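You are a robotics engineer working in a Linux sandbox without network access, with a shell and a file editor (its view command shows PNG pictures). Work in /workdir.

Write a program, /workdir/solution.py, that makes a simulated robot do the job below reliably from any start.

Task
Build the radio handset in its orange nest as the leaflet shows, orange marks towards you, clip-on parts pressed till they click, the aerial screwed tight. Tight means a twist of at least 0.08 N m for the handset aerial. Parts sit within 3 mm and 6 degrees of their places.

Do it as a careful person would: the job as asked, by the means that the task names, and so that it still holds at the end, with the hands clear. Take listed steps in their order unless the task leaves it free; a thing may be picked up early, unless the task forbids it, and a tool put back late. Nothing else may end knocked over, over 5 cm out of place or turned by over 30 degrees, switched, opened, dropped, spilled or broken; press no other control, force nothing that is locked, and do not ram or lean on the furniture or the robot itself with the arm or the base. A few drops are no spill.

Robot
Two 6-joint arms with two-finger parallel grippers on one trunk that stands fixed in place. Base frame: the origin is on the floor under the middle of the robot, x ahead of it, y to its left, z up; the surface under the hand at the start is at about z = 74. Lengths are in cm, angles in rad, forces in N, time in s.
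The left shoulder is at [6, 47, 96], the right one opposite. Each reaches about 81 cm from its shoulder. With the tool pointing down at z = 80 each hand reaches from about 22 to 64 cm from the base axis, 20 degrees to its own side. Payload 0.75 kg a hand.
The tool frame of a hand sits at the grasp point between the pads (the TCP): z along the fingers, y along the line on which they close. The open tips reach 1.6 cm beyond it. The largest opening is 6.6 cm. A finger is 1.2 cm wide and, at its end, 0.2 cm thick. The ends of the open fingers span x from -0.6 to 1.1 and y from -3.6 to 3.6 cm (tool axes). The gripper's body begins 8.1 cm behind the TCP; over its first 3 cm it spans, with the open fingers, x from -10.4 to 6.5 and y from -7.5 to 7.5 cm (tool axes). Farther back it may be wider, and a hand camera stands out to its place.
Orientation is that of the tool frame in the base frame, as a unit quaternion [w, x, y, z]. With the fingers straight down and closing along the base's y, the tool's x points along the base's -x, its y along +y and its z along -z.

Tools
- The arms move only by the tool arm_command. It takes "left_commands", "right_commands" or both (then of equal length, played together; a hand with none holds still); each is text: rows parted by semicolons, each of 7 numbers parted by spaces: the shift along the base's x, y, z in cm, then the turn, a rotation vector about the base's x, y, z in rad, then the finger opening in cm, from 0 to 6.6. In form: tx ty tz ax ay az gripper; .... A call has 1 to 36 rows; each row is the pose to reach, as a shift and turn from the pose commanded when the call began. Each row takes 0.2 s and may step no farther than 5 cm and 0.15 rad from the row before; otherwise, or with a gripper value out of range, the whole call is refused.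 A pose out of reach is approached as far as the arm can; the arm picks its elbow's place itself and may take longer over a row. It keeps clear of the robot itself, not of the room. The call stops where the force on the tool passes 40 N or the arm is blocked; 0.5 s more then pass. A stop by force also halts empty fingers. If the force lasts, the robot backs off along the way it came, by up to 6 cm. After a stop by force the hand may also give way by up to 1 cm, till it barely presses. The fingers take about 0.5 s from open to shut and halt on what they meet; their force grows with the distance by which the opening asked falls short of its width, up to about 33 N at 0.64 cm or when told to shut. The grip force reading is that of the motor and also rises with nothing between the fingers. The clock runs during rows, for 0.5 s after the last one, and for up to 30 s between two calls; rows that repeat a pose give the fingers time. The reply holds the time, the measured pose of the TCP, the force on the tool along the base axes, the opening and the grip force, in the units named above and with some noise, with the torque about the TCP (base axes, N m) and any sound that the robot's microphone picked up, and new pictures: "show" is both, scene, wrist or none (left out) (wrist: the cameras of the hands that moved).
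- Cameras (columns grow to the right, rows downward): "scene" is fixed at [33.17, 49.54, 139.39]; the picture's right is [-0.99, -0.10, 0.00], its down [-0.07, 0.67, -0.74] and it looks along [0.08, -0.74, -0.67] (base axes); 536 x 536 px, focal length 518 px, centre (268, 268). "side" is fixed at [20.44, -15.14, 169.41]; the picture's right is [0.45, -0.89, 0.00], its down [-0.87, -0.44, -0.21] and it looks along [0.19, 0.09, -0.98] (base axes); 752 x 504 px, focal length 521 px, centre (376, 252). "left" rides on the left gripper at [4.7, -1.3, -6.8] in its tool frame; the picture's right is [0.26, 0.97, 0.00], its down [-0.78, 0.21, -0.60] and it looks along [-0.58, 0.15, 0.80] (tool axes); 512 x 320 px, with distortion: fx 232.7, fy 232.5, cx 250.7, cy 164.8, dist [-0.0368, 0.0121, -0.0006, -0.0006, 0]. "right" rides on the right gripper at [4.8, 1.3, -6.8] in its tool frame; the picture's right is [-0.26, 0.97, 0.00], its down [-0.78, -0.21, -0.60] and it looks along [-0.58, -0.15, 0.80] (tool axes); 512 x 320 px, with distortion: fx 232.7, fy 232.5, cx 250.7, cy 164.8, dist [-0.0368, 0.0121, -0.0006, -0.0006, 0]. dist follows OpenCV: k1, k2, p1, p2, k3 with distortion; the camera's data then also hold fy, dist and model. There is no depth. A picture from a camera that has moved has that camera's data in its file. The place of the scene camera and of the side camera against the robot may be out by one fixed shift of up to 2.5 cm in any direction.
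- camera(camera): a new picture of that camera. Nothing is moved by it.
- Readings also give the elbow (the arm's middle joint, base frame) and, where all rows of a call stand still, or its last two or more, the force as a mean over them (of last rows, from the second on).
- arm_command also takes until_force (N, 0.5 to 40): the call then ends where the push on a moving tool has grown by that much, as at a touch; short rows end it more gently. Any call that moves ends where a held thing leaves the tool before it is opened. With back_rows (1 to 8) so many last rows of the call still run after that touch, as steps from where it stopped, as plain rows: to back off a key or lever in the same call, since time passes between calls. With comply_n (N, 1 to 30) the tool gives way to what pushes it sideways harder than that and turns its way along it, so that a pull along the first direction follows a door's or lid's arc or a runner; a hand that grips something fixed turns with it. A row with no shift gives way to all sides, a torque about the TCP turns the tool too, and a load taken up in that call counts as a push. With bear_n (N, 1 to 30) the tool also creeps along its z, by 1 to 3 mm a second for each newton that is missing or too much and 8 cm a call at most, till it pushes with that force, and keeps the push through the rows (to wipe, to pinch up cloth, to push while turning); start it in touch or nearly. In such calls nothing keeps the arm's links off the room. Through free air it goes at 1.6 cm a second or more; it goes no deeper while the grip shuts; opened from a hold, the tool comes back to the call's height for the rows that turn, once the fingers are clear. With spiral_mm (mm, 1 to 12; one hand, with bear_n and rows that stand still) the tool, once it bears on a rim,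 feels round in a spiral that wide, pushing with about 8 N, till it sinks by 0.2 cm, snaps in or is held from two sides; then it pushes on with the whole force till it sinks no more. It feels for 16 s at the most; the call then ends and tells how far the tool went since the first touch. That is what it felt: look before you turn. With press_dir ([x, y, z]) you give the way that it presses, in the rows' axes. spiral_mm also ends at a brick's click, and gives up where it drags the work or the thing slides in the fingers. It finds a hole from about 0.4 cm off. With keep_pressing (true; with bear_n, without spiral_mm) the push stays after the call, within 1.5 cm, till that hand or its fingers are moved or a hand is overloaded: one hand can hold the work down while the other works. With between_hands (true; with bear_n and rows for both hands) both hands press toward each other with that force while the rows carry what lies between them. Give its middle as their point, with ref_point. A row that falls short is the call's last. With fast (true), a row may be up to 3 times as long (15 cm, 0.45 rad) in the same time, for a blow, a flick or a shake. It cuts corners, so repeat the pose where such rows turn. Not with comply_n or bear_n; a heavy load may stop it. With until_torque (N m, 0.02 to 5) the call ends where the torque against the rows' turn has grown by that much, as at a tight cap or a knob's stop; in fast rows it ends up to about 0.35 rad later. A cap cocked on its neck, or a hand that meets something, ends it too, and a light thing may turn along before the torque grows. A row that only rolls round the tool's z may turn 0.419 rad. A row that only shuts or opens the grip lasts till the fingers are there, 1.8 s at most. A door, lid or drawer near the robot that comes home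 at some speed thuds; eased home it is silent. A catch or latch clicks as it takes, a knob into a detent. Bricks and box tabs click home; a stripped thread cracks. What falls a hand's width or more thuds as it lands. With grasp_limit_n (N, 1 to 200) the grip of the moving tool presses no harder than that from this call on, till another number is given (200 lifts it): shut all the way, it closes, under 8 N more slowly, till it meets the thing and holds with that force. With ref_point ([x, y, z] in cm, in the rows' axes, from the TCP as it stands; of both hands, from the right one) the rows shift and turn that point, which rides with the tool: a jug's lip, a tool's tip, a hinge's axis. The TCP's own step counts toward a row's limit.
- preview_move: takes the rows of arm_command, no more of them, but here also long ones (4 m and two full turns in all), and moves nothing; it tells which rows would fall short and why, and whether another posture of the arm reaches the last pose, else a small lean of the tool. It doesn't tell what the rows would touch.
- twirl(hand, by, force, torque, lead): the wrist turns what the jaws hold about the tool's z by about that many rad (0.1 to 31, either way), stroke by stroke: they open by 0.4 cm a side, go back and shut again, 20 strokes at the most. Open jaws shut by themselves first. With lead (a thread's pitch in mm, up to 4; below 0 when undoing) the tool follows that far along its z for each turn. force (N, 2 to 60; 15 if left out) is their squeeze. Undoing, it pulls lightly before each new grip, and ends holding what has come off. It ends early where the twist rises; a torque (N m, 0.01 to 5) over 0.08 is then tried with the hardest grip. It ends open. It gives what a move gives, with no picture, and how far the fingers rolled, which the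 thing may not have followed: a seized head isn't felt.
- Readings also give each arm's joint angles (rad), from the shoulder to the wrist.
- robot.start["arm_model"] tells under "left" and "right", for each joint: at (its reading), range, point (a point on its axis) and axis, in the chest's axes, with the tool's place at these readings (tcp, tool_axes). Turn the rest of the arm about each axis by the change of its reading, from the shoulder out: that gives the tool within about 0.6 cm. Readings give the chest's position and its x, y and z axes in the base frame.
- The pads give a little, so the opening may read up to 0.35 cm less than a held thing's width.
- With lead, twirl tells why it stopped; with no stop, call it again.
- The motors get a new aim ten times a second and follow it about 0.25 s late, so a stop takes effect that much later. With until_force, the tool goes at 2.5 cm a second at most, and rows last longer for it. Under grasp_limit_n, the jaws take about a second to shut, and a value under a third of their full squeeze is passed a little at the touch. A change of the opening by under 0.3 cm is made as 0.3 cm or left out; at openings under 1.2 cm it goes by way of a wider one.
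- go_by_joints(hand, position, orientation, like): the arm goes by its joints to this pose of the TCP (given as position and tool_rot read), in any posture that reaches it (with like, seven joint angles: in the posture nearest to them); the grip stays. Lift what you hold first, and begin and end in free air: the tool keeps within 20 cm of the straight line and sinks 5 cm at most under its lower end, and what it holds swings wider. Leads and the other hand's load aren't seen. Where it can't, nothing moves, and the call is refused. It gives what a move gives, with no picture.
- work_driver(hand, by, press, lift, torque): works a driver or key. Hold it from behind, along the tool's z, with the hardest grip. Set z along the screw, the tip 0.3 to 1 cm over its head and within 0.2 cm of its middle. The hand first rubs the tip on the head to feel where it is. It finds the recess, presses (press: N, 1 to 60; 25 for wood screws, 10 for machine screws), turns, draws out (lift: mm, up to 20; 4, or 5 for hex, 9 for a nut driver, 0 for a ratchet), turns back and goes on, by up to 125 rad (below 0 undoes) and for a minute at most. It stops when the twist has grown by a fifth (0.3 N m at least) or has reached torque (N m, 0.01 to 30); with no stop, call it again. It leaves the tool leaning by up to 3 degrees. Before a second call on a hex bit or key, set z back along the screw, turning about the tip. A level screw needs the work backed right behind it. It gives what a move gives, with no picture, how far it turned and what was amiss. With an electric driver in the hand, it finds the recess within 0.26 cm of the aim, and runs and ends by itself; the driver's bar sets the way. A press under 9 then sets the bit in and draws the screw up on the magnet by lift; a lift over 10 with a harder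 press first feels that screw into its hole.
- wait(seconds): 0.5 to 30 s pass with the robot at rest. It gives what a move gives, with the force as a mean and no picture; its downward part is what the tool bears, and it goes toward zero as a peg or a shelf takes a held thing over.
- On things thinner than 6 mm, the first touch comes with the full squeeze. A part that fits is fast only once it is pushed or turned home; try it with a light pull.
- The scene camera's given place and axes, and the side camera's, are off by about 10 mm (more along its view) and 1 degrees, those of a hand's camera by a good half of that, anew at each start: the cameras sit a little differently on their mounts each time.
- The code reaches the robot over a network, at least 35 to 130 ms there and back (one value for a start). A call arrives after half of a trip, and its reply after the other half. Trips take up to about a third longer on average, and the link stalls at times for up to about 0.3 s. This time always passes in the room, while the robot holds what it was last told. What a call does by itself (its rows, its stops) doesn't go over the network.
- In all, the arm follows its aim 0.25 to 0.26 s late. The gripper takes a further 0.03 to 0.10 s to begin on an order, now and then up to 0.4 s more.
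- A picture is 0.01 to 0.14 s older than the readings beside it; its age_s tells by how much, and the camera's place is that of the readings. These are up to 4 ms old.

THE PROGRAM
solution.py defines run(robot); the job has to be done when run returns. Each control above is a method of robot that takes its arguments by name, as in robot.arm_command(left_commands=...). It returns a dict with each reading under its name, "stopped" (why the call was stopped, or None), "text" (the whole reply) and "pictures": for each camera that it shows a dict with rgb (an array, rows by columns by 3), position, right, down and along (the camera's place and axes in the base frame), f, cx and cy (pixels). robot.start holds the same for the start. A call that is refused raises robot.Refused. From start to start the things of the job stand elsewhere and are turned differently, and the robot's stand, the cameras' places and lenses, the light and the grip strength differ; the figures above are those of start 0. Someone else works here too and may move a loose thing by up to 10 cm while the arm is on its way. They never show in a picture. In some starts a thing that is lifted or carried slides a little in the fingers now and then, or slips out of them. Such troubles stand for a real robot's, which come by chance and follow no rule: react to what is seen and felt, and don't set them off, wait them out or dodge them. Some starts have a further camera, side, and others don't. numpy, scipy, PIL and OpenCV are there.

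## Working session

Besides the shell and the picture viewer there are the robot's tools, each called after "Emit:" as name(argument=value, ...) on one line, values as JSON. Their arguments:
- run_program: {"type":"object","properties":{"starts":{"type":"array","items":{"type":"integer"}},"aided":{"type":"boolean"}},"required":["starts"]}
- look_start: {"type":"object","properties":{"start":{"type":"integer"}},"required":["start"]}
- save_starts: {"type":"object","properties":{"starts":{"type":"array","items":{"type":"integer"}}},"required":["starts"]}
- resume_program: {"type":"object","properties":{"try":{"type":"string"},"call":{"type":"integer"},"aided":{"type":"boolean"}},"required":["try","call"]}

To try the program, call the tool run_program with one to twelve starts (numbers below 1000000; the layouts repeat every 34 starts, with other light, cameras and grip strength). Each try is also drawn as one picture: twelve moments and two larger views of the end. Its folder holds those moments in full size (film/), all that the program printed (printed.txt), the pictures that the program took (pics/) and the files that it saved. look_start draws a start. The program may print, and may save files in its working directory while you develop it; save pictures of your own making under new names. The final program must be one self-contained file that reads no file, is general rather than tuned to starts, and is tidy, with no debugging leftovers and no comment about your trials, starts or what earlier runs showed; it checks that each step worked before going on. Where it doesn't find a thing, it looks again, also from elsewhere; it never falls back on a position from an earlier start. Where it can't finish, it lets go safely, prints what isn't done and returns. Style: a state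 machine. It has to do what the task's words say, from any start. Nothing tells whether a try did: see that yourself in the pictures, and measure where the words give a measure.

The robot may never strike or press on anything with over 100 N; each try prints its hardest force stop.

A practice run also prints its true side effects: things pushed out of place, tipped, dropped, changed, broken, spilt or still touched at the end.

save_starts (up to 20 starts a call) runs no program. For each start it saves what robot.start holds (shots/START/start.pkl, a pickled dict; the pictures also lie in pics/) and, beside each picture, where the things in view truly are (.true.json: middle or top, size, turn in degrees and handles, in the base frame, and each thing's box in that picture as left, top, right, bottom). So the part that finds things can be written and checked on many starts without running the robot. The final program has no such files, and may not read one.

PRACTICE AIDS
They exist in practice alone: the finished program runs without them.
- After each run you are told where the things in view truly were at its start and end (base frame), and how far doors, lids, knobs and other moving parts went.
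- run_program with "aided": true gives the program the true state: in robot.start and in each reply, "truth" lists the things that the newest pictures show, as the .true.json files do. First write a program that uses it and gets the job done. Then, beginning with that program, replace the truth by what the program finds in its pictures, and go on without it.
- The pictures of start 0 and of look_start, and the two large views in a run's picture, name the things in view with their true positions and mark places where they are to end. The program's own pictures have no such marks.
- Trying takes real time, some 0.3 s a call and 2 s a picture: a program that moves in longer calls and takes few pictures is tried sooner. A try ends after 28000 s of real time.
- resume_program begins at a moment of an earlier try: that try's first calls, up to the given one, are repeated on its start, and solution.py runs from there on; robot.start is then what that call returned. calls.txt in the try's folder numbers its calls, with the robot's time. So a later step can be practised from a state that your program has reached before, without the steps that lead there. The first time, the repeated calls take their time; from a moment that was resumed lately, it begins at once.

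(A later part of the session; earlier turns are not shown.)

```bash
cd /workdir; ls runs/053_start128; grep -n -i "pop\|click" runs/053_start128/replies.txt | cut -c1-260 | head -40; cat runs/053_start128/printed.txt | cut -c1-200 | sed -n 1,140p
```

```text
bat.txt
calls.txt
ck_0.pkl
ck_103.pkl
ck_105.pkl
ck_110.pkl
ck_117.pkl
ck_120.pkl
ck_121.pkl
ck_128.pkl
ck_130.pkl
ck_138.pkl
ck_139.pkl
ck_144.pkl
ck_149.pkl
ck_152.pkl
ck_153.pkl
ck_159.pkl
ck_163.pkl
ck_166.pkl
ck_167.pkl
ck_173.pkl
ck_179.pkl
ck_184.pkl
ck_192.pkl
ck_195.pkl
ck_196.pkl
ck_201.pkl
ck_206.pkl
ck_213.pkl
ck_223.pkl
ck_226.pkl
ck_227.pkl
ck_23.pkl
ck_233.pkl
ck_238.pkl
ck_24.pkl
ck_241.pkl
ck_242.pkl
ck_246.pkl
ck_29.pkl
ck_311.pkl
ck_315.pkl
ck_316.pkl
ck_322.pkl
ck_327.pkl
ck_33.pkl
ck_330.pkl
ck_332.pkl
ck_337.pkl
ck_343.pkl
ck_346.pkl
ck_347.pkl
ck_352.pkl
ck_357.pkl
ck_36.pkl
ck_360.pkl
ck_362.pkl
ck_38.pkl
ck_44.pkl
ck_48.pkl
ck_51.pkl
ck_52.pkl
ck_59.pkl
ck_67.pkl
ck_70.pkl
ck_73.pkl
ck_78.pkl
ck_85.pkl
ck_91.pkl
ck_93.pkl
ck_98.pkl
film
film.png
notes.txt
pics
printed.txt
replies.txt
solution.py
start.pkl
v006.pkl
v007.pkl
v009.pkl
v011.pkl
v012.pkl
v013.pkl
v014.pkl
v015.pkl
v017.pkl
v019.pkl
v021.pkl
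v022.pkl
v023.pkl
v024.pkl
v025.pkl
v029.pkl
v030.pkl
v031.pkl
v036.pkl
v037.pkl
v038.pkl
v040.pkl
v044.pkl
v045.pkl
v051.pkl
v052.pkl
v054.pkl
v059.pkl
v061.pkl
v062.pkl
v070.pkl
v072.pkl
v073.pkl
v074.pkl
v078.pkl
v079.pkl
v086.pkl
v087.pkl
v091.pkl
v092.pkl
v093.pkl
v094.pkl
v098.pkl
v099.pkl
v103.pkl
v104.pkl
v105.pkl
v106.pkl
v110.pkl
v111.pkl
v120.pkl
v121.pkl
v139.pkl
v140.pkl
v144.pkl
v145.pkl
v146.pkl
v152.pkl
v153.pkl
v155.pkl
v159.pkl
v160.pkl
v166.pkl
v167.pkl
v169.pkl
v173.pkl
v175.pkl
v179.pkl
v180.pkl
v184.pkl
v186.pkl
v195.pkl
v196.pkl
v197.pkl
v201.pkl
v202.pkl
v206.pkl
v207.pkl
v213.pkl
v214.pkl
v215.pkl
v226.pkl
v227.pkl
v229.pkl
v233.pkl
v235.pkl
v236.pkl
v241.pkl
v242.pkl
v243.pkl
v314.pkl
v316.pkl
v318.pkl
v322.pkl
v323.pkl
v330.pkl
v332.pkl
v333.pkl
v337.pkl
v338.pkl
v346.pkl
v347.pkl
v348.pkl
v352.pkl
v353.pkl
v354.pkl
v360.pkl
v361.pkl
v362.pkl
2269:heard: pop
Setback in PRESS_AGAIN: the right arm was stopped: stopped in row 3 (right hand): the force on the tool passed its limit at 40 N (the readings are from after the stop); the commanded pose is now the m
The handset is built.
```

```bash
cd /workdir; grep -n "heard" runs/053_start128/replies.txt | cut -c1-200 | head -40; grep -n "" runs/053_start128/notes.txt | cut -c1-220 | sed -n 60,150p
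```

```text
1286:heard: snap
2249:heard: snap
2269:heard: pop
2884:heard: snap
3169:heard: snap
3758:heard: snap
4389:heard: snap
6515:heard: snap
6840:heard: snap
7125:heard: snap
60:   peck [0. 0.] [ 0.01 -0.01  0.13] [-0.01  0.02  0.04] [ 1.5 -2.   8.6] False 5.71
61:== RELEASE case call 33 t 174 cpu 77
62:   [v036]
63:   see nest:0.79 case:0.73 board:0.57 yellow stick:0.80 cover:0.69 blue stick:0.89 | [-0.01 -0.01  0.    0.02 -0.    0.04]
64:   seated off [-0.01 -0.01  0.    0.02 -0.    0.04]
65:== VERIFY case call 36 t 178 cpu 78
66:   sits 0.51 0.27 True
67:>> The case is fitted.
68:   truth [46.7, -3.0, 75.4] -90.0 0
69:== LOCATE battery call 36 t 178 cpu 79
70:   [v037]
71:   see case:0.88 nest:0.06 board:0.71 lens:0.94 battery:0.60 | [-0.   -0.    0.    0.21 -0.18 -0.09]
72:   inspect battery 0.6 0.69 0.12 [-0.03  0.   -0.    0.28 -0.12  0.01]
73:   [v038]
74:   see case:0.71 board:0.61 nest:0.81 battery:0.76 yellow stick:0.71 lens:0.91 | [-0.   -0.    0.01 -0.09  0.12  0.05]
75:   inspect battery 0.76 0.74 0.19 [ 0.01 -0.    0.01  0.09  0.17 -0.14]
76:== PLAN battery call 38 t 187 cpu 83
77:   plan battery [('right', 0.9, 15)]
78:== PICK battery call 38 t 187 cpu 83
79:   [v040]
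80:   see nest:0.76 board:0.81 battery:0.90 blue stick:0.78 yellow stick:0.69 lens:0.88 | [-0.   -0.    0.   -0.09  0.14  0.18]
81:   miss [ 0.07 -0.09  0.03]
82:   width 2.49 of 2.6 miss [0.05 0.03 0.02] 32.2
83:   [v044]
84:   see board:0.78 yellow stick:0.74 battery:0.85 nest:0.66 lens:0.88 | [-0.01  0.    0.   -0.06 -0.    0.02]
85:== INSERT battery call 44 t 206 cpu 86
86:   vantage [0.  0.  0.1]
87:   [v045]
88:   see case:0.84 nest:0.98 yellow stick:0.77 battery:0.75 blue stick:0.71 | [-0.    0.01 -0.   -0.01  0.    0.05]
89:   peck [0. 0.] [-0.12 -0.05  0.1 ] [-0.08  0.01  0.05] [-3.3 -2.3  9.3] False 2.49
90:   slid [-0.1   0.36  0.05] [ -2.1 -10.4  11.4]
91:== RELEASE battery call 48 t 216 cpu 88
92:   [v051]
93:   see case:0.76 nest:0.93 yellow stick:0.79 cover:0.89 battery:0.84 blue stick:0.77 | [-0.01  0.01 -0.   -0.07 -0.06  0.11]
94:   seated off [-0.01  0.01 -0.   -0.06 -0.05  0.12]
95:== VERIFY battery call 51 t 219 cpu 89
96:   sits 0.78 0.31 True
97:>> The battery is fitted.
98:   truth [46.6, -2.9, 75.8] -90.0 0
99:== LOCATE board call 51 t 219 cpu 89
100:   [v052]
101:   see nest:0.80 case:0.72 board:0.81 cover:0.84 battery:0.84 | [-0.    0.    0.01 -0.06 -0.07 -0.03]
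102:   inspect board 0.81 0.75 0.58 [-0.02  0.01  0.01 -0.07 -0.07  0.07]
103:== PLAN board call 52 t 224 cpu 91
104:   plan board [('left', 1.9, 23)]
105:== PICK board call 52 t 224 cpu 91
106:   [v054]
107:   see case:0.70 nest:0.73 board:0.76 battery:0.69 | [ 0.   -0.    0.   -0.02  0.   -0.  ]
108:   miss [-0.02  0.09 -0.16]
109:   width 4.48 of 4.6 miss [-0.12  0.05 -0.11] 32.5
110:   [v059]
111:   see nest:0.71 board:0.70 case:0.54 | [ 0.    0.    0.   -0.05 -0.    0.08]
112:== INSERT board call 59 t 245 cpu 94
113:   vantage [ 0.  -3.   0.9]
114:   [v061]
115:   see nest:0.70 board:0.70 case:0.47 cover:0.78 blue stick:0.75 button:0.78 | [ 0.01  0.   -0.   -0.    0.01  0.03]
116:   [v062]
117:   see nest:0.99 board:0.69 case:0.90 yellow stick:0.81 | [ 0. -0. -0.  0.  0. -0.]
118:   peck [0. 0.] [ 0.1  -0.13  0.53] [ 0.12 -0.15  0.46] [ 4.3 -5.4  8.7] False 4.48
119:   peck [0. 0.] [-0.   -0.01  0.38] [0.   0.1  0.19] [-4.6  4.3  8.5] False 4.48
120:   HEARD snap
121:   press 16 [0.01 0.05 0.03] [ 7.9 -9.4 12.7] True
122:== RELEASE board call 67 t 270 cpu 99
123:   [v070]
124:   see nest:0.87 case:0.72 board:0.66 yellow stick:0.83 cover:0.83 blue stick:0.70 | [-0.   -0.   -0.   -0.03  0.    0.09]
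125:   seated off [-0.   -0.   -0.   -0.03  0.    0.09]
126:== VERIFY board call 70 t 273 cpu 101
127:>> The board is fitted.
128:   truth [46.6, -2.9, 76.6] -90.0 0
129:== LOCATE crystal call 70 t 273 cpu 101
130:   [v072]
131:   see cover:0.90 crystal:0.86 aerial:0.73 yellow cap:0.84 | [ 0.    0.07 -0.   -0.35  0.    0.36]
132:   inspect crystal 0.86 0.74 0.74 [ 0.   -1.47 -0.01  0.47  0.08  1.  ]
133:   [v073]
134:   see nest:0.76 case:0.69 button:0.84 yellow cap:0.95 blue stick:0.94 crystal:0.65 | [-0.    0.01 -0.   -0.08 -0.04 -0.05]
135:   inspect crystal 0.65 0.68 0.68 [ 0.01 -1.48 -0.01  0.59  0.01  0.99]
136:== PLAN crystal call 73 t 292 cpu 106
137:   plan crystal [('right', 10.2, 45)]
138:== PICK crystal call 73 t 292 cpu 108
139:   [v074]
140:   see yellow cap:0.97 aerial:0.80 crystal:0.67 | [-0.    0.01  0.    0.02 -0.01  0.02]
141:   miss [-0.03 -0.04 -0.09]
142:   width 1.18 of 1.3 miss [-0.07 -0.2  -0.11] 32.3
143:   [v078]
144:   see aerial:0.75 yellow cap:0.94 crystal:0.94 | [ 0.    0.   -0.   -0.    0.04 -0.01]
145:== INSERT crystal call 78 t 307 cpu 109
146:   vantage [0.  0.  0.2]
147:   [v079]
148:   see nest:0.95 board:0.62 cover:0.88 crystal:0.66 case:0.76 | [ 0.01  0.   -0.   -0.    0.    0.  ]
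149:   peck [0. 0.] [ 0.04 -0.    0.45] [-0.05 -0.14  0.09] [4.  4.7 7.7] False 1.18
150:   press 16 [-0.06 -0.15  0.06] [ 5.9  7.1 12.8] False
```

```bash
cd /workdir; sed -n 2205,2330p runs/053_start128/replies.txt | cut -c1-330 | grep -v "chest\|left_"; cat src/20_parts.py | sed -n 1,236p
```

```text
right_ft_torque: [-0.19, -0.44, -0.09]
right_width: 1.18
right_gripper_force: 32.0
right_joint angles: [1.038, 0.873, 0.0, 1.335, -1.014, 0.749, -1.433]
right_elbow: [19.59, -23.9, 110.69]
right joints allow a turn about the tool's z of: [4.363, -1.571]
# 116 arm_command {} 
t: 429.1
right_position: [45.58, -2.5, 78.38]
right_tool_rot: [-0.01, 0.929, 0.017, 0.37]
right_wrist_force: [1.7, 3.9, 26.5]
right_ft_torque: [-0.09, -0.46, -0.08]
right_width: 1.18
right_gripper_force: 31.6
right_joint angles: [1.038, 0.873, 0.0, 1.335, -1.014, 0.747, -1.429]
right_elbow: [19.59, -23.9, 110.69]
right joints allow a turn about the tool's z of: [4.363, -1.571]
# 117 arm_command {} 
t: 430.3
right_position: [45.56, -2.51, 78.36]
right_tool_rot: [-0.011, 0.929, 0.016, 0.37]
right_wrist_force: [2.0, 2.6, 32.1]
right_ft_torque: [-0.22, -0.59, 0.13]
right_width: 1.19
right_gripper_force: 31.7
right_joint angles: [1.038, 0.873, 0.0, 1.335, -1.012, 0.745, -1.428]
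right_elbow: [19.59, -23.9, 110.69]
right joints allow a turn about the tool's z of: [4.363, -1.571]
heard: snap
# 118 arm_command {} 
t: 431.4
right_position: [45.65, -2.53, 78.53]
right_tool_rot: [-0.011, 0.928, 0.015, 0.372]
right_wrist_force: [3.9, 7.7, -0.4]
right_ft_torque: [-0.08, 0.04, -0.12]
right_width: 1.18
right_gripper_force: 31.8
right_joint angles: [1.038, 0.871, 0.0, 1.337, -1.021, 0.747, -1.421]
right_elbow: [19.6, -23.89, 110.8]
right joints allow a turn about the tool's z of: [4.363, -1.571]
heard: pop
# 119 arm_command {'grasp_limit_n': 200.0} 
t: 432.4
right_position: [45.57, -2.35, 78.56]
right_tool_rot: [-0.013, 0.928, 0.017, 0.373]
right_wrist_force: [3.7, 7.4, -1.9]
right_mean force: [3.42, 6.58, -1.1]
right_ft_torque: [-0.14, -0.07, -0.05]
right_width: 1.97
right_gripper_force: 0.2
right_joint angles: [1.04, 0.869, 0.0, 1.339, -1.023, 0.742, -1.419]
right_elbow: [19.6, -23.89, 110.8]
right joints allow a turn about the tool's z of: [4.363, -1.571]
# 120 arm_command {'show': 'wrist'} 
t: 433.8
right_position: [45.57, -2.41, 81.41]
right_tool_rot: [-0.012, 0.928, 0.017, 0.373]
right_wrist_force: [5.5, 9.1, -6.4]
right_ft_torque: [0.1, -0.04, 0.08]
right_width: 1.97
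right_gripper_force: 0.1
right_joint angles: [1.04, 0.81, 0.0, 1.344, -0.976, 0.773, -1.485]
right_elbow: [19.11, -24.7, 112.4]
right joints allow a turn about the tool's z of: [4.538, -1.571]
# 121 arm_command {'show': 'wrist'} 
t: 437.6
right_position: [44.61, -6.57, 87.61]
right_tool_rot: [-0.148, 0.951, 0.107, 0.248]
right_wrist_force: [5.2, 7.2, -3.9]
right_ft_torque: [0.08, -0.08, -0.05]
right_width: 6.58
right_gripper_force: 0.0
right_joint angles: [0.848, 0.487, 0.0, 1.625, -0.25, 0.463, -2.325]
right_elbow: [18.8, -32.5, 119.69]
right joints allow a turn about the tool's z of: [5.411, -0.698]
# 122 arm_command {} 
t: 441.9
# ---------------------------------------------------------------- the kit
# A part's own axes: x to the user's right, -y towards the user, z up from its underside.

NEST_TOP, CASE_FLOOR, CASE_TOP, BOARD_TOP, COVER_TOP, SHAFT_TOP = 0.5, 0.32, 1.1, 1.18, 3.18, 2.6
STICK_X, STUD, LENS_PIN, BUTTON_PIN, SOCKET = 4.2, (0, 1.5), (-1.3, -1.4), (1.1, -1.3), (0, 1.1)
UPRIGHT, ON_SIDE, ON_EDGE, UPSIDE_DOWN = np.eye(3), turn(np.pi / 2 * X), turn(np.pi / 2 * Y), turn(np.pi * X)
ROUND, THREAD = 24, 6 * np.pi
FULL_SQUEEZE = 200.0


def nest_shape():
    shape = Shape().box((-9.15, 9.15), (-4.35, 4.35), (0, NEST_TOP), 'orange')
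    fence = (NEST_TOP, NEST_TOP + 0.27)
    for i in (-1, 1):
        shape.box((i * 7.05, i * 7.44), (-3.35, 3.35), fence, 'plain', 0.6)
        for j in (-1, 1):
            shape.box((i * 4.56, i * 7.05), (j * 2.95, j * 3.35), fence, 'plain', 0.6)
            shape.disc(i * 8.51, j * 3.7, NEST_TOP, 0.28, 'screw')
    return shape.dot('orange', Z, *product((-8, 0, 8), (-2, 2), [NEST_TOP]))


def marked(shape, half, low, high):
    outline = [(-half, -2.91, low), (half, -2.91, low), (half, -2.91, high), (-half, -2.91, high)]
    return shape.patch(outline, -Y, 'orange').dot('orange', -Y, *product((-1, 0, 1), [-2.91], [(low + high) / 2]))


def case_shape():
    floor, top = CASE_FLOOR, CASE_TOP
    shape = Shape().outline((-7, 7), (-2.9, 2.9), (0, top), 'dark').box((-4.72, 4.72), (-2.9, 2.9), (0, floor), None)
    shape.box((-4.72, 4.72), (-2.63, 2.63), (floor, top), 'plain', hollow=True)
    shape.rim(0, 0, 2.45, 1.34, 0.22, (floor, floor + 0.27), 'plain', 0.6)
    for k in (-1, 1):
        shape.box((k * 4.72, k * 7), (-2.9, 2.9), (0, top), None).box((-4.72, 4.72), (k * 2.63, k * 2.9), (floor, top), None)
        shape.box((k * 6.5, k * 6.66), (-2.56, 2.56), (top, top + 0.34), 'plain')
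        shape.lathe(k * 5.62, 1.1, [(0.29, top), (0.29, top + 0.33)], 'light')
        shape.dot('light', Z, (k * 5.62, 1.1, top + 0.33)).dot('dark', Z, (k * 5.62, -1.1, top), (k * 3.7, 0, floor))
    return marked(shape.dot('dark', Y, *product((-1, 0, 1), [2.9], [0.7])), 2.02, 0.38, 1.06)


def battery_shape():
    shape = Shape().box((-2.34, 2.06), (-1.25, 1.25), (0.07, 1.66), 'orange', 0.5)
    terminals = Shape().lathe(-0.85, 0.62, [(0.35, 2.03), (0.35, 2.4)], 'plain').lathe(-0.85, -0.62, [(0.27, 2.03), (0.27, 2.4)], 'plain')
    shape.add(terminals, frame(ON_EDGE)).dot('orange', Z, *product((-2, 1.7), (-0.9, 0.9), [1.67]))
    return shape.dot('orange', -X, *product([-2.4], (-0.62, 0.62), [0.85])).dot('orange', -Z, (0, 0, 0.03)).dot(
        'orange', Y, (0, 1.27, 0.85)).dot('orange', -Y, (0, -1.27, 0.85))


def board_shape():
    top = BOARD_TOP
    shape = Shape().box((-6.4, 6.4), (-2.3, 2.3), (top - 0.16, top), 'green')
    for k, paint in ((-1, 'blue'), (1, 'yellow')):
        shape.rim(k * STICK_X, 0, 1.365, 1.365, 0.195, (top, top + 0.29), paint)
        shape.box((k * 4.84, k * 6.4), (-2.25, 2.25), (0, top - 0.16), 'plain')
        shape.dot(paint, Z, *product((k * STICK_X - 1.45, k * STICK_X + 1.45), (-1.45, 1.45), [top + 0.27]))
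    shape.rim(*SOCKET, 0.675, 0.42, 0.22, (top, top + 0.33), 'dark')
    shape.lathe(*BUTTON_PIN, [(0.3, top), (0.3, top + 0.28)], 'dark')
    return shape.dot('green', Z, *product((-STICK_X, -1.8, 1.8, STICK_X), (-0.5, 0.5), [top]))


def crystal_shape():
    """A mirror-like can with rounded edges: only the flats that face the eye stand out, the broad ones soonest."""
    shape, outer, flat = Shape().box((-0.63, 0.63), (-0.38, 0.38), (0.02, 1.38), None), (0.65, 0.4, 0.7), (0.57, 0.32, 0.595)
    for axis, side in product(range(3), (-1, 1)):
        normal, u, v = side * np.eye(3)[axis], *(np.eye(3)[k] * flat[k] for k in (axis - 1, axis - 2))
        shape.patch(0.7 * Z + outer[axis] * normal + [u + v, u - v, -u - v, v - u], normal, 'plain', 0.2 if axis == 1 else 0.4)
    return shape


def stick_shape(paint):
    shape = Shape().box((-1.29, 1.29), (-1.29, 1.29), (0, 1.26), paint, 0.6).lathe(0, 0, [(0.93, 1.26), (0.5, 1.94)], 'dark', 0.5)
    shape.lathe(0, 0, [(0.46, 1.94), (0.46, SHAFT_TOP)], 'plain', 0.5).lathe(0, 0, [(0.3, SHAFT_TOP), (0.3, 3.06)], 'plain', 0.5)
    for out in (X, Y, -X, -Y):
        shape.dot(paint, out, 1.3 * out + 0.6 * Z).dot('dark', unit(out + 0.5 * Z), 0.73 * out + 1.6 * Z)
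    return shape.dot(paint, -Z, (0, 0, 0))


def cover_shape():
    top = COVER_TOP
    shape = Shape().box((-7, 7), (-2.9, 2.9), (0, top), 'plain')
    for x, y, radius in ((-STICK_X, 0, 1.075), (STICK_X, 0, 1.075), (*BUTTON_PIN, 0.7)):
        shape.disc(x, y, top, radius, 'dark').dot('dark', Z, (x, y, top))
    shape.lathe(*LENS_PIN, [(0.29, top), (0.29, top + 0.3)], 'dark').lathe(*STUD, [(0.2, top), (0.2, top + 0.8)], 'plain')
    shape.dot('light', Z, (-1.1, 1.3, top), (1.3, 1.4, top), (-6.2, 0, top), (6.2, 0, top))
    return marked(shape, 1.78, 0.04, 0.66)


def knob_shape(profile, paint, bore):
    radius, height = profile[0][0], profile[-1][1]
    shape = Shape().lathe(0, 0, profile, paint, 0).disc(0, 0, 0, bore, 'dark', -Z)
    for out in (X, Y, -X, -Y):
        shape.dot(paint, out, radius * out + 0.4 * height * Z)
        shape.dot(paint, Z, 0.1 * out + height * Z)
    return shape


def aerial_shape():
    shape = Shape().lathe(0, 0, [(0.97, 0), (0.97, 1.92), (0.28, 2.62)], 'dark', 0)
    shape.lathe(0, 0, [(0.28, 2.62), (0.28, 8.14)], 'dark', 0).lathe(0, 0, [(0.39, 8.14), (0.39, 8.85)], 'dark', 0)
    for out in (X, Y, -X, -Y):
        shape.dot('dark', out, 0.95 * out + Z, 0.28 * out + 5 * Z, 0.37 * out + 8.5 * Z)
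    return shape.dot('dark', Z, 8.95 * Z)


@dataclass
class Hold:
    """Two opposite faces to pinch: the axis that joins them, the box between them, and points to pinch at.

    A hold that is not firm only serves to shift the part; one with yaws may be turned so about the upright through it.
    """
    axis: int
    spans: tuple
    points: list
    cost: float = 0.0
    squeeze: float = FULL_SQUEEZE
    firm: bool = True
    yaws: tuple = (0.0,)


class Body:
    """A rigid thing that looks alike in so many turns, with its pose on its carrier: the floor (None), the nest or a hand."""

    def __init__(self, name, shape, symmetry, rests):
        self.name, self.shape, self.symmetry, self.rests = name, shape, symmetry, rests
        self.carrier = self.local = None
        self.fitted = False
        self.faint = self.ends_alike = name == 'crystal'
        self.clear_share = 0.7 if self.faint else 0.58

    @property
    def known(self):
        return self.local is not None

    @property
    def pose(self):
        return self.local if self.carrier is None else self.carrier.pose @ self.local

    @property
    def middle(self):
        return apply(self.pose, self.shape.centre)

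    def correct(self, step):
        if self.known:
            self.local = nudge(self.local, step)

    def about_middle(self, rotation):
        return frame(rotation, self.shape.centre - rotation @ self.shape.centre)

    def turns(self, count=None):
        """The changes of pose that make no difference, as far as is known."""
        turns = [frame(turn(angle * Z)) for angle in np.linspace(0, 2 * np.pi, count or self.symmetry, endpoint=False)]
        return np.array(turns + [self.about_middle(UPSIDE_DOWN) @ pose for pose in turns if self.ends_alike])

    def looks(self):
        """The changes of pose that a camera cannot tell."""
        if self.name == 'crystal':
            return np.array([self.about_middle(turn(k * np.pi / 2 * Y) @ side) for k in range(4) for side in (UPRIGHT, UPSIDE_DOWN)])
        return self.turns(360 if self.symmetry == ROUND else None)

    def nearest(self, pose, like, by_looks=False):
        """Of the poses that are the same as this one, that which is turned least from like."""
        poses = pose @ (self.looks() if by_looks or self.symmetry == ROUND else self.turns())
        return poses[np.einsum('nij,ij->n', poses[:, :3, :3], like[:3, :3]).argmax()]

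    def alike(self, pose, other):
        step = gap(self.nearest(pose, other, by_looks=True), other)
        return np.linalg.norm(step[:3]) < 0.2 and np.linalg.norm(step[3:]) < 0.8

    def resting(self, rotation, place):
        """The pose with this rotation in which the thing stands on a point."""
        offset = rotation @ self.shape.centre
        offset[2] = (self.shape.hull @ rotation[2]).min()
        return frame(rotation, place - offset)


class Part(Body):
    """A part of the kit. It meets its host from entry above its seat on; its joint is loose, a clip or a thread.

    A part with slack can slide so far from its seat along its own x.
    """

    def __init__(self, name, shape, host, seat, entry, symmetry, rests, holds, joint='clip', slack=0.0):
        super().__init__(name, shape, symmetry, rests)
        self.host, self.seat, self.entry, self.holds, self.joint, self.slack = host, seat, entry, holds, joint, slack
        self.last_seen, self.merit, self.turned, self.mishaps = None, 0.0, 0.0, []
        self.sure = self.doubted = self.caught = False


def kit():
    """The parts in the leaflet's order."""
    ledge = NEST_TOP + CASE_TOP
    deck, roof = ledge + BOARD_TOP, ledge + COVER_TOP
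    tumbling = (UPRIGHT, ON_SIDE, UPSIDE_DOWN)

    def along(xs, z):
        return [(x, 0, z) for x in xs]

    def round_hold(radius, low, high, x=0.0, y=0.0, **more):
        return Hold(1, ((x - 0.25, x + 0.25), (y - radius, y + radius), (low, high)),
                    [(x, y, z) for z in np.linspace(low, high, int((high - low) / 0.35) + 2)[1:-1]], **more)

    def end_hold(half, length):
        return Hold(2, ((-half, half), (-half, half), (0, length)), along((0,), length / 2), 4.0, firm=False)

    def stick(paint, x):
        return Part(f'{paint} stick', stick_shape(paint), 'board', shift(x, 0, deck), 0.4, 4, (ON_SIDE, UPRIGHT),
                    [Hold(1, ((-1.3, 1.3), (-1.3, 1.3), (0, 1.25)), along((0,), 0.6) + along((-0.5, 0, 0.5), 0.9)),
                     end_hold(0.3, 3.06)])

    def cap(paint, x):
        return Part(f'{paint} cap', knob_shape([(0.88, 0), (0.88, 1.13), (0.76, 1.36)], paint, 0.35), f'{paint} stick',
                    shift(x, 0, deck + SHAFT_TOP), 0.46, ROUND, tumbling, [round_hold(0.9, 0, 1.2), end_hold(0.55, 1.36)])

    return [
        Part('case', case_shape(), 'nest', shift(0, 0, NEST_TOP), 0.3, 1, (UPRIGHT,),
             [Hold(1, ((-7, 7), (-2.9, 2.9), (0, CASE_TOP)), along((-3, -1.5, 0, 1.5, 3), 0.6))], 'loose'),
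        Part('battery', battery_shape(), 'case', shift(-0.05, 0, NEST_TOP + CASE_FLOOR + 0.05), 0.3, 1, (UPRIGHT, ON_SIDE),
             [Hold(1, ((-2.4, 2.0), (-1.3, 1.3), (0.1, 1.6)), along((-1, 0, 1), 0.9)),
              Hold(0, ((-2.4, 2.4), (-1.0, 1.0), (0.5, 1.2)), along((0,), 0.85), 3.0, firm=False),
              Hold(2, ((-2.4, 2.0), (-1.2, 1.2), (0, 1.7)), along((0,), 0.85), 1.0)], 'loose', 0.4),
        Part('board', board_shape(), 'case', shift(0, 0, ledge), 0.4, 1, (UPRIGHT,),
             [Hold(1, ((-6.4, 6.4), (-2.3, 2.3), (0.85, 1.4)), along((-3, -1.5, 0, 1.5, 3), 1.13))]),
        Part('crystal', crystal_shape(), 'board', shift(*SOCKET, deck), 0.4, 2, (ON_SIDE, UPRIGHT),
             [Hold(0, ((-0.65, 0.65), (-0.4, 0.4), (0, 1.4)), along((0,), 0.7) + along((0,), 1.0)),
              Hold(1, ((-0.65, 0.65), (-0.4, 0.4), (0, 1.4)), along((0,), 0.7) + along((0,), 1.0)),
              Hold(2, ((-0.65, 0.65), (-0.4, 0.4), (0, 1.4)), along((0,), 0.7))]),
        Part('button', knob_shape([(0.585, 0), (0.585, 2.26), (0.43, 2.48)], 'green', 0.38), 'board', shift(*BUTTON_PIN, deck),
             0.4, ROUND, (ON_SIDE, UPRIGHT, UPSIDE_DOWN), [round_hold(0.6, 0, 2.2), end_hold(0.35, 2.48)]),
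        stick('blue', -STICK_X), stick('yellow', STICK_X),
        Part('cover', cover_shape(), 'board', shift(0, 0, ledge), 0.4, 1, (UPRIGHT,),
             [Hold(1, ((-7, 7), (-2.9, 2.9), (0, COVER_TOP)), along((-5, -3, -1.5, 0, 1.5, 3, 5), 2.0), squeeze=11.0),
              round_hold(0.2, COVER_TOP, COVER_TOP + 0.8, *STUD, cost=5.0, firm=False, yaws=np.radians(range(0, 180, 30)))]),
        Part('aerial', aerial_shape(), 'cover', shift(*STUD, roof), 0.8, ROUND, (UPRIGHT, ON_SIDE),
             [round_hold(0.95, 0, 1.95), round_hold(0.28, 3.2, 5.0, cost=3.0, firm=False)], 'thread'),
        Part('lens', knob_shape([(0.585, 0), (0.585, 0.85), (0.48, 1.13), (0.2, 1.33)], 'red', 0.35), 'cover', shift(*LENS_PIN, roof),
             0.4, ROUND, tumbling, [round_hold(0.6, 0, 1.0), end_hold(0.3, 1.33)]),
        cap('blue', -STICK_X), cap('yellow', STICK_X)]
```

```bash
cd /workdir; grep -n "" runs/053_start128/notes.txt | cut -c1-220 | sed -n 148,260p; cat runs/053_start128/bat.txt | head -60
```

```text
148:   see nest:0.95 board:0.62 cover:0.88 crystal:0.66 case:0.76 | [ 0.01  0.   -0.   -0.    0.    0.  ]
149:   peck [0. 0.] [ 0.04 -0.    0.45] [-0.05 -0.14  0.09] [4.  4.7 7.7] False 1.18
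150:   press 16 [-0.06 -0.15  0.06] [ 5.9  7.1 12.8] False
151:   press 22 [-0.04 -0.14  0.04] [ 5.7  6.9 21.5] False
152:   press 28 [-0.04 -0.13  0.  ] [ 3.2  3.5 26.4] False
153:   press 33 [-0.07 -0.12 -0.02] [ 1.2  1.5 31.9] False
154:== TURN_OVER crystal call 85 t 325 cpu 112
155:   [v086]
156:   see nest:0.81 board:0.74 case:0.76 cover:0.76 crystal:0.75 | [ 0.01  0.   -0.   -0.    0.01 -0.07]
157:   [v087]
158:   see board:0.62 nest:0.77 case:0.64 button:0.89 blue stick:0.88 blue cap:0.83 crystal:0.79 | [ 0.01 -0.    0.    0.    0.05 -0.1 ]
159:   miss [-0.13 -0.08 -0.19]
160:   [v091]
161:   see board:0.59 nest:0.75 case:0.64 blue stick:0.93 blue cap:0.94 button:0.88 crystal:0.68 | [-0.   -0.02  0.    0.11  0.01 -0.08]
162:== LOCATE crystal call 91 t 342 cpu 119
163:   [v092]
164:   see blue stick:0.84 crystal:0.77 | [ 0.    0.01  0.   -0.23 -0.    0.25]
165:   inspect crystal 0.77 0.61 0.61 [-0.   -3.13 -0.01 -0.21  0.03  1.64]
166:   [v093]
167:   see nest:0.74 blue stick:0.86 blue cap:0.99 case:0.48 board:0.30 yellow cap:0.98 cover:0.92 button:0.98 crystal:0.82 | [-0.   -0.   -0.    0.1  -0.04  0.05]
168:   inspect crystal 0.82 0.67 0.67 [ 0.    0.02  0.02 -0.09 -0.38  0.27]
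169:== PLAN crystal call 93 t 354 cpu 124
170:   plan crystal [('right', 1.2, 0), ('right', 9.3, 45)]
171:== PICK crystal call 93 t 354 cpu 127
172:   [v094]
173:   see nest:0.76 button:0.76 crystal:0.85 | [ 0.    0.    0.   -0.   -0.    0.03]
174:   miss [-0.01 -0.01 -0.02]
175:   width 1.18 of 1.3 miss [0.08 0.11 0.01] 31.9
176:   [v098]
177:   see nest:0.86 button:0.78 crystal:0.81 | [ 0.04  0.    0.   -0.    0.01 -0.06]
178:== LAY crystal call 98 t 371 cpu 129
179:   [v099]
180:   see yellow stick:0.77 button:0.90 blue stick:0.88 crystal:0.58 | [-0.02  0.   -0.    0.   -0.05  0.04]
181:   miss [ 0.05 -0.06 -0.14]
182:   [v103]
183:   see yellow stick:0.81 nest:0.97 button:0.93 blue stick:0.88 crystal:0.71 | [-0.    0.03  0.   -0.04 -0.    0.17]
184:== LOCATE crystal call 103 t 385 cpu 131
185:   [v104]
186:   see blue stick:0.81 crystal:0.70 | [ 0.   -0.02  0.   -0.05  0.04 -0.04]
187:   inspect crystal 0.7 0.61 0.61 [-0.11  0.03  3.14 -0.04 -0.33  0.12]
188:   [v105]
189:   see nest:0.73 blue stick:0.84 blue cap:0.98 cover:0.92 case:0.58 yellow cap:0.99 button:0.93 crystal:0.74 board:0.50 | [-0.   -0.   -0.    0.02  0.04 -0.07]
190:   inspect crystal 0.74 0.64 0.64 [-2.19  0.01 -2.25 -0.76 -0.    0.51]
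191:== PLAN crystal call 105 t 394 cpu 135
192:   plan crystal [('right', 9.3, 45)]
193:== PICK crystal call 105 t 394 cpu 143
194:   [v106]
195:   see yellow stick:0.73 button:0.88 blue stick:0.74 blue cap:0.96 crystal:0.59 | [ 0.   -0.   -0.    0.02 -0.05 -0.01]
196:   miss [-0.1  -0.06 -0.06]
197:   width 1.18 of 1.3 miss [-0.14 -0.06 -0.04] 31.5
198:   [v110]
199:   see blue stick:0.79 yellow stick:0.75 button:0.93 crystal:0.82 | [ 0.01 -0.    0.   -0.   -0.09 -0.02]
200:== INSERT crystal call 110 t 415 cpu 145
201:   vantage [0.  0.  0.2]
202:   [v111]
203:   see nest:0.94 board:0.60 cover:0.86 crystal:0.68 case:0.70 | [-0.   -0.    0.   -0.   -0.    0.07]
204:   peck [0. 0.] [ 0.   -0.02  0.21] [0.03 0.03 0.14] [-0.6 -1.8  9.9] False 1.18
205:   press 16 [0.04 0.03 0.1 ] [-1.6 -4.6 16.7] False
206:   press 22 [0.01 0.05 0.06] [ 1.7  3.6 22.2] False
207:   press 28 [-0.    0.06  0.03] [ 1.7  3.9 26.5] False
208:   HEARD snap
209:   press 33 [-0.02  0.05  0.  ] [ 2.   2.6 32.1] True
210:== RELEASE crystal call 117 t 430 cpu 147
211:   HEARD pop
212:   [v120]
213:   see nest:0.81 case:0.79 board:0.62 cover:0.85 crystal:0.50 | [-0.   -0.    0.   -0.02  0.   -0.  ]
214:   seated off [-0.   -0.    0.   -0.03 -0.   -0.  ]
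215:== VERIFY crystal call 120 t 434 cpu 148
216:>> The crystal is fitted.
217:   truth [47.8, -3.0, 77.8] 90.0 0
218:== REVIEW crystal call 120 t 434 cpu 148
219:   [v121]
220:   review board:0.84 nest:0.75 case:0.66 blue stick:0.78 yellow stick:0.73 crystal:0.93 button:0.95
221:== PRESS_AGAIN crystal call 121 t 438 cpu 150
222:   push 0.5 16.0
223:   landed [0.04 0.04 0.04]
224:   press 14 [-0.05 -0.03 -0.07] [-1.3  0.2 15. ] False
225:   press 21 [-0.18  0.03 -0.14] [-1.6 -1.6 19.8] False
226:   press 27 [-0.19  0.04 -0.17] [ 6.3  7.  27.2] False
227:   press 32 [-0.19  0.05 -0.18] [ 0.8  1.3 33.2] False
228:   STOP stopped in row 3 (right hand): the force on the tool passed its limit at 40 N (the reading
229:>> Setback in PRESS_AGAIN: the right arm was stopped: stopped in row 3 (right hand): the force on the tool passed its limit at 40 N (the readings are from after the stop); the commanded pose is now the measured one
230:== RECOVER crystal call 128 t 450 cpu 151
231:== PRESS_AGAIN crystal call 130 t 452 cpu 151
232:   push 1.0 16.0
233:   landed [-0.08 -0.1  -0.02]
234:   press 14 [-0.08 -0.07 -0.07] [-4.8 -5.5 12.8] False
235:   press 21 [-0.07 -0.07 -0.11] [ 6.4  8.9 21.1] False
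236:   press 27 [-0.05 -0.06 -0.16] [ 5.3  7.9 28.2] False
237:   press 32 [-0.05 -0.05 -0.19] [ 9.  11.8 31.9] False
238:   press 35 [-0.06 -0.06 -0.2 ] [-2.1 -2.2 35.7] False
239:== LOCATE button call 138 t 463 cpu 152
240:   [v139]
241:   see board:0.76 case:0.81 nest:0.69 blue stick:0.77 yellow stick:0.75 button:0.90 blue cap:0.97 | [ 0.   -0.01 -0.    0.04  0.01  0.01]
242:   inspect button 0.9 0.89 0.57 [ 0.01 -0.01 -0.    0.1   0.14 -0.05]
243:== PLAN button call 139 t 467 cpu 154
244:   plan button [('right', 7.0, 45)]
245:== PICK button call 139 t 467 cpu 155
246:   [v140]
247:   see nest:0.75 board:0.82 cover:0.87 case:0.67 button:0.91 yellow stick:0.72 blue stick:0.82 blue cap:0.95 | [ 0.    0.    0.   -0.01  0.   -0.01]
248:   miss [-0.06  0.01 -0.05]
249:   width 1.04 of 1.2 miss [ 0.08  0.06 -0.04] 32.5
250:   [v144]
251:   see nest:0.75 board:0.74 case:0.65 cover:0.91 blue stick:0.81 button:0.97 yellow stick:0.76 | [-0.01 -0.   -0.    0.04 -0.   -0.04]
252:== INSERT button call 144 t 479 cpu 158
253:   vantage [-3.9 -1.   0. ]
254:   [v145]
255:   see board:0.77 nest:0.86 case:0.93 yellow stick:0.81 blue stick:0.75 button:0.98 crystal:0.37 | [-0.   -0.    0.   -0.01 -0.01  0.01]
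256:   [v146]
257:   see board:0.72 nest:0.70 case:0.72 yellow stick:0.79 blue stick:0.77 cover:0.89 button:0.94 crystal:0.52 | [ 0.   -0.   -0.   -0.    0.   -0.01]
258:   peck [0. 0.] [0.03 0.08 0.28] [0.02 0.02 0.1 ] [-2.1  0.5  7.4] False 1.04
259:   HEARD snap
260:   press 16 [ 0.01  0.03 -0.  ] [-2.4  0.2 15.8] True
1 2.2 go_b (42.9, 21.4, 74.8, -143.0, 0) (35.2, 8.5, 74.8, -85.0, 0)
2 3.0 go_b (42.9, 21.4, 74.8, -143.0, 0) (35.2, 8.5, 74.8, -85.0, 0)
3 5.8 arm_ (42.9, 21.4, 74.8, -143.0, 0) (35.2, 8.5, 74.8, -85.0, 0)
4 9.4 arm_ (42.9, 21.4, 74.8, -143.0, 0) (35.2, 8.5, 74.8, -85.0, 0)
5 19.1 arm_ (42.9, 21.4, 74.8, -143.0, 0) (35.2, 8.5, 74.8, -85.0, 0)
6 20.3 arm_ (42.9, 21.4, 74.8, -143.0, 0) (35.2, 8.5, 74.8, -85.0, 0)
7 26.8 arm_ (42.9, 21.4, 74.8, -143.0, 0) (35.2, 8.5, 74.8, -85.0, 0)
8 30.8 arm_ (42.9, 21.4, 74.8, -143.0, 0) (35.2, 8.5, 74.8, -85.0, 0)
9 35.2 arm_ (42.9, 21.4, 74.8, -143.0, 0) (35.2, 8.5, 74.8, -85.0, 0)
10 43.8 arm_ (42.9, 21.4, 74.8, -143.0, 0) (35.2, 8.5, 74.8, -85.0, 0)
11 44.9 arm_ (42.9, 21.4, 74.8, -143.0, 0) (35.2, 8.5, 74.8, -85.0, 0)
12 51.2 arm_ (42.9, 21.4, 74.8, -143.0, 0) (35.2, 8.5, 74.8, -85.0, 0)
13 55.6 arm_ (42.9, 21.4, 74.8, -143.0, 0) (35.2, 8.5, 74.8, -85.0, 0)
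14 60.1 arm_ (42.9, 21.4, 74.8, -143.0, 0) (35.2, 8.5, 74.8, -85.0, 0)
15 66.8 arm_ (42.9, 21.4, 74.8, -143.0, 0) (35.2, 8.5, 74.8, -85.0, 0)
16 75.0 arm_ (42.9, 21.4, 74.8, -143.0, 0) (35.2, 8.5, 74.8, -85.0, 0)
17 75.8 arm_ (42.9, 21.4, 74.8, -143.0, 0) (35.2, 8.5, 74.8, -85.0, 0)
18 83.8 arm_ (42.9, 21.4, 74.8, -143.0, 0) (35.2, 8.5, 74.8, -85.0, 0)
19 84.6 arm_ (42.9, 21.4, 74.8, -143.0, 0) (35.2, 8.5, 74.8, -85.0, 0)
20 89.7 arm_ (42.9, 21.4, 74.8, -143.0, 0) (35.2, 8.5, 74.8, -85.0, 0)
21 93.6 arm_ (42.9, 21.4, 74.8, -143.0, 0) (35.2, 8.5, 74.8, -85.0, 0)
22 98.2 arm_ (42.9, 21.4, 74.8, -143.0, 0) (35.2, 8.5, 74.8, -85.0, 0)
23 100.7 arm_ (42.9, 21.4, 74.8, -143.0, 0) (35.2, 8.5, 74.8, -85.0, 0)
24 133.7 arm_ (42.9, 21.4, 74.8, -143.0, 0) (35.2, 8.5, 74.8, -85.0, 0)
25 157.2 arm_ (42.9, 21.4, 74.8, -143.0, 0) (35.2, 8.5, 74.8, -85.0, 0)
26 159.1 arm_ (42.9, 21.4, 74.8, -143.0, 0) (35.2, 8.5, 74.8, -85.0, 0)
27 160.3 arm_ (42.9, 21.4, 74.8, -143.0, 0) (35.2, 8.5, 74.8, -85.0, 0)
28 161.8 arm_ (42.8, 21.4, 74.8, -143.0, 0) (35.2, 8.5, 74.8, -85.0, 0)
29 163.0 arm_ (42.6, 21.4, 76.1, -143.0, 1) (35.2, 8.5, 74.8, -85.0, 0)
30 167.4 arm_ (46.4, -5.9, 76.3, -90.0, 0) (35.2, 8.5, 74.8, -85.0, 0)
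31 170.3 arm_ (46.6, -3.0, 76.5, -90.0, 0) (35.2, 8.5, 74.8, -85.0, 0)
32 172.9 arm_ (46.7, -3.0, 75.5, -90.0, 0) (35.2, 8.5, 74.8, -85.0, 0)
33 174.1 arm_ (46.7, -3.0, 75.4, -90.0, 0) (35.2, 8.5, 74.8, -85.0, 0)
34 174.9 arm_ (46.7, -3.0, 75.4, -90.0, 0) (35.2, 8.5, 74.8, -85.0, 0)
35 176.2 arm_ (46.7, -3.0, 75.4, -90.0, 0) (35.2, 8.5, 74.8, -85.0, 0)
36 177.6 arm_ (46.7, -3.0, 75.4, -90.0, 0) (35.2, 8.5, 74.8, -85.0, 0)
37 182.6 arm_ (46.7, -3.0, 75.4, -90.0, 0) (35.2, 8.5, 74.8, -85.0, 0)
38 187.1 arm_ (46.7, -3.0, 75.4, -90.0, 0) (35.2, 8.5, 74.8, -85.0, 0)
39 193.5 arm_ (46.7, -3.0, 75.4, -90.0, 0) (35.2, 8.5, 74.8, -85.0, 0)
40 200.3 arm_ (46.7, -3.0, 75.4, -90.0, 0) (35.2, 8.5, 74.8, -85.0, 0)
41 203.1 arm_ (46.7, -3.0, 75.4, -90.0, 0) (35.2, 8.5, 74.8, -85.0, 0)
42 204.3 arm_ (46.7, -3.0, 75.4, -90.0, 0) (35.2, 8.5, 74.8, -85.0, 0)
43 205.3 arm_ (46.7, -3.0, 75.4, -90.0, 0) (35.2, 8.6, 74.9, -85.0, 0)
44 206.5 arm_ (46.7, -3.0, 75.4, -90.0, 0) (35.2, 8.4, 76.1, -85.0, 1)
45 210.5 arm_ (46.7, -3.0, 75.4, -90.0, 0) (46.7, -3.1, 76.7, -90.0, 0)
46 213.5 arm_ (46.6, -3.0, 75.4, -90.0, 0) (46.6, -3.2, 75.9, -90.0, 0)
47 214.7 arm_ (46.6, -3.0, 75.4, -90.0, 0) (46.6, -3.2, 75.8, -90.0, 0)
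48 215.9 arm_ (46.6, -2.9, 75.4, -90.0, 0) (46.6, -2.9, 75.8, -90.0, 0)
49 216.7 arm_ (46.6, -2.9, 75.4, -90.0, 0) (46.6, -2.9, 75.8, -90.0, 0)
50 218.0 arm_ (46.6, -2.9, 75.4, -90.0, 0) (46.6, -2.9, 75.8, -90.0, 0)
51 219.4 arm_ (46.6, -2.9, 75.4, -90.0, 0) (46.6, -2.9, 75.8, -90.0, 0)
52 223.7 arm_ (46.6, -2.9, 75.4, -90.0, 0) (46.6, -2.9, 75.8, -90.0, 0)
53 230.7 arm_ (46.6, -2.9, 75.4, -90.0, 0) (46.6, -2.9, 75.8, -90.0, 0)
54 237.1 arm_ (46.6, -2.9, 75.4, -90.0, 0) (46.6, -2.9, 75.8, -90.0, 0)
55 239.9 arm_ (46.6, -2.9, 75.4, -90.0, 0) (46.6, -2.9, 75.8, -90.0, 0)
56 241.2 arm_ (46.6, -2.9, 75.4, -90.0, 0) (46.6, -2.9, 75.8, -90.0, 0)
57 242.0 arm_ (46.6, -2.9, 75.4, -90.0, 0) (46.6, -2.9, 75.8, -90.0, 0)
58 243.5 arm_ (46.6, -2.9, 75.4, -90.0, 0) (46.6, -2.9, 75.8, -90.0, 0)
59 244.7 arm_ (46.6, -2.9, 75.4, -90.0, 0) (46.6, -2.9, 75.8, -90.0, 0)
60 254.4 arm_ (46.6, -2.9, 75.4, -90.0, 0) (46.6, -2.9, 75.8, -90.0, 0)
```

```bash
cd /workdir; grep -l "heard: .*pop" runs/0[3-5]*/replies.txt; for f in $(grep -l "heard: .*pop" runs/0[3-5]*/notes.txt runs/0[3-5]*/replies.txt | xargs -n1 dirname | sort -u); do echo "=== $f"; grep -n -B7 -A4 "HEARD.*pop" $f/notes.txt | cut -c1-160; done 2>/dev/null | head -220
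```

```text
runs/039_start36/replies.txt
runs/040_start87/replies.txt
runs/049_start107/replies.txt
runs/049_start114/replies.txt
runs/053_start128/replies.txt
=== runs/039_start36
373-   stroke 1.1 16.3 [0.04 0.04 0.11 0.18] [-0.01  0.02  0.03  0.06]  
374-   stroke 1.09 17.4 [0.04 0.04 0.   0.18] [-0.    0.01 -0.08  0.01]  
375-   stroke 1.09 18.5 [ 0.09  0.04 -0.04  0.17] [ 0.05  0.01 -0.04  0.  ]  
376-   stroke 0.69 19.2 [-0.13 -0.03 -0.5   0.26] [-0.17 -0.08 -0.5   0.09] firm balked
377-   STOP stopped in row 4 (right hand): the torque grew by the amount asked; the commanded pose is 
378-   stroke 0.31 19.5 [ 0.1   0.06 -0.14 -0.19] [ 0.06  0.02 -0.14 -0.36] firm balked
379-   STOP stopped in row 4 (right hand): the held thing left the tool; the commanded pose is now the
380:   HEARD pop
381->> Setback in SCREW: the right arm was stopped: stopped in row 4 (right hand): the held thing left the tool; the commanded pose is now the measured one
382-== RECOVER aerial call 250 t 836 cpu 263
383-   HEARD snap
384-   [v253]
=== runs/040_start87
369-   see board:0.74 nest:0.84 case:0.74 cover:0.87 yellow stick:0.81 button:0.69 crystal:0.51 | [-0.    0.01 -0.01  0.02  0.    0.09]
370-   peck [0. 0.] [0.1  0.1  0.14] [0.14 0.08 0.06] [-7.3 -6.2 10.1] False 2.48
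371-   press 16 [0.15 0.07 0.03] [-4.  -3.1 18. ] False
372-   press 22 [ 0.14  0.06 -0.04] [-2.8 -2.2 22.7] False
373-   HEARD snap
374-   press 28 [ 0.07 -0.02 -0.17] [-6.6 -4.5 28. ] True
375-== RELEASE yellow stick call 211 t 669 cpu 224
376:   HEARD pop
377-   [v214]
378-   see nest:0.82 case:0.73 board:0.52 yellow stick:0.83 cover:0.87 button:0.67 crystal:0.45 | [-0.   -0.    0.01 -0.04  0.05  0.03]
379-   seated off [-0.   -0.    0.01 -0.04  0.05  0.03]
380-== VERIFY yellow stick call 214 t 672 cpu 226
=== runs/049_start107
312-   [v174]
313-   see board:0.76 nest:0.87 cover:0.89 blue stick:0.82 lens:0.97 blue cap:0.91 case:0.49 crystal:0.47 | [0.01 0.   0.   0.03 0.   0.08]
314-   peck [0. 0.] [ 0.03 -0.08  0.24] [ 0.02 -0.04  0.03] [ 3.3 -5.   7.9] False 2.48
315-   press 16 [-0.01 -0.05 -0.01] [-2.6  3.9 15.9] False
316-   HEARD snap
317-   press 22 [-0.01 -0.03 -0.13] [ 1.8 -1.8 20.7] True
318-== RELEASE blue stick call 178 t 601 cpu 216
319:   HEARD pop
320-   [v181]
321-   see nest:0.89 board:0.80 cover:0.88 blue stick:0.85 case:0.73 lens:0.98 blue cap:0.91 crystal:0.58 | [ 0.   -0.    0.   -0.06  0.02  0.03]
322-   seated off [ 0.   -0.    0.   -0.06  0.02  0.03]
323-== VERIFY blue stick call 181 t 606 cpu 218
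=== runs/049_start114
215-   peck [0. 0.] [-0.05  0.11  0.32] [-0.05  0.12  0.3 ] [ 0.4  0.6 10.3] False 1.19
216-   peck [0. 0.] [ 0.05 -0.03  0.22] [ 0.01 -0.07  0.01] [3.  5.4 8.2] False 1.19
217-   press 16 [ 0.01 -0.06 -0.01] [ 2.3  4.4 15.5] False
218-   press 22 [ 0.01 -0.06 -0.03] [ 2.4  2.8 21.8] False
219-   HEARD snap
220-   press 28 [ 0.04 -0.03 -0.06] [ 2.   1.5 26.2] True
221-== RELEASE crystal call 123 t 481 cpu 184
222:   HEARD pop
223-   [v126]
224-   see nest:0.81 case:0.92 cover:0.86 board:0.56 crystal:0.51 | [ 0.   -0.   -0.   -0.04 -0.    0.  ]
225-   seated off [ 0.   -0.   -0.   -0.04 -0.    0.  ]
226-== VERIFY crystal call 126 t 485 cpu 186
=== runs/053_start128
204-   peck [0. 0.] [ 0.   -0.02  0.21] [0.03 0.03 0.14] [-0.6 -1.8  9.9] False 1.18
205-   press 16 [0.04 0.03 0.1 ] [-1.6 -4.6 16.7] False
206-   press 22 [0.01 0.05 0.06] [ 1.7  3.6 22.2] False
207-   press 28 [-0.    0.06  0.03] [ 1.7  3.9 26.5] False
208-   HEARD snap
209-   press 33 [-0.02  0.05  0.  ] [ 2.   2.6 32.1] True
210-== RELEASE crystal call 117 t 430 cpu 147
211:   HEARD pop
212-   [v120]
213-   see nest:0.81 case:0.79 board:0.62 cover:0.85 crystal:0.50 | [-0.   -0.    0.   -0.02  0.   -0.  ]
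214-   seated off [-0.   -0.    0.   -0.03 -0.   -0.  ]
215-== VERIFY crystal call 120 t 434 cpu 148
```

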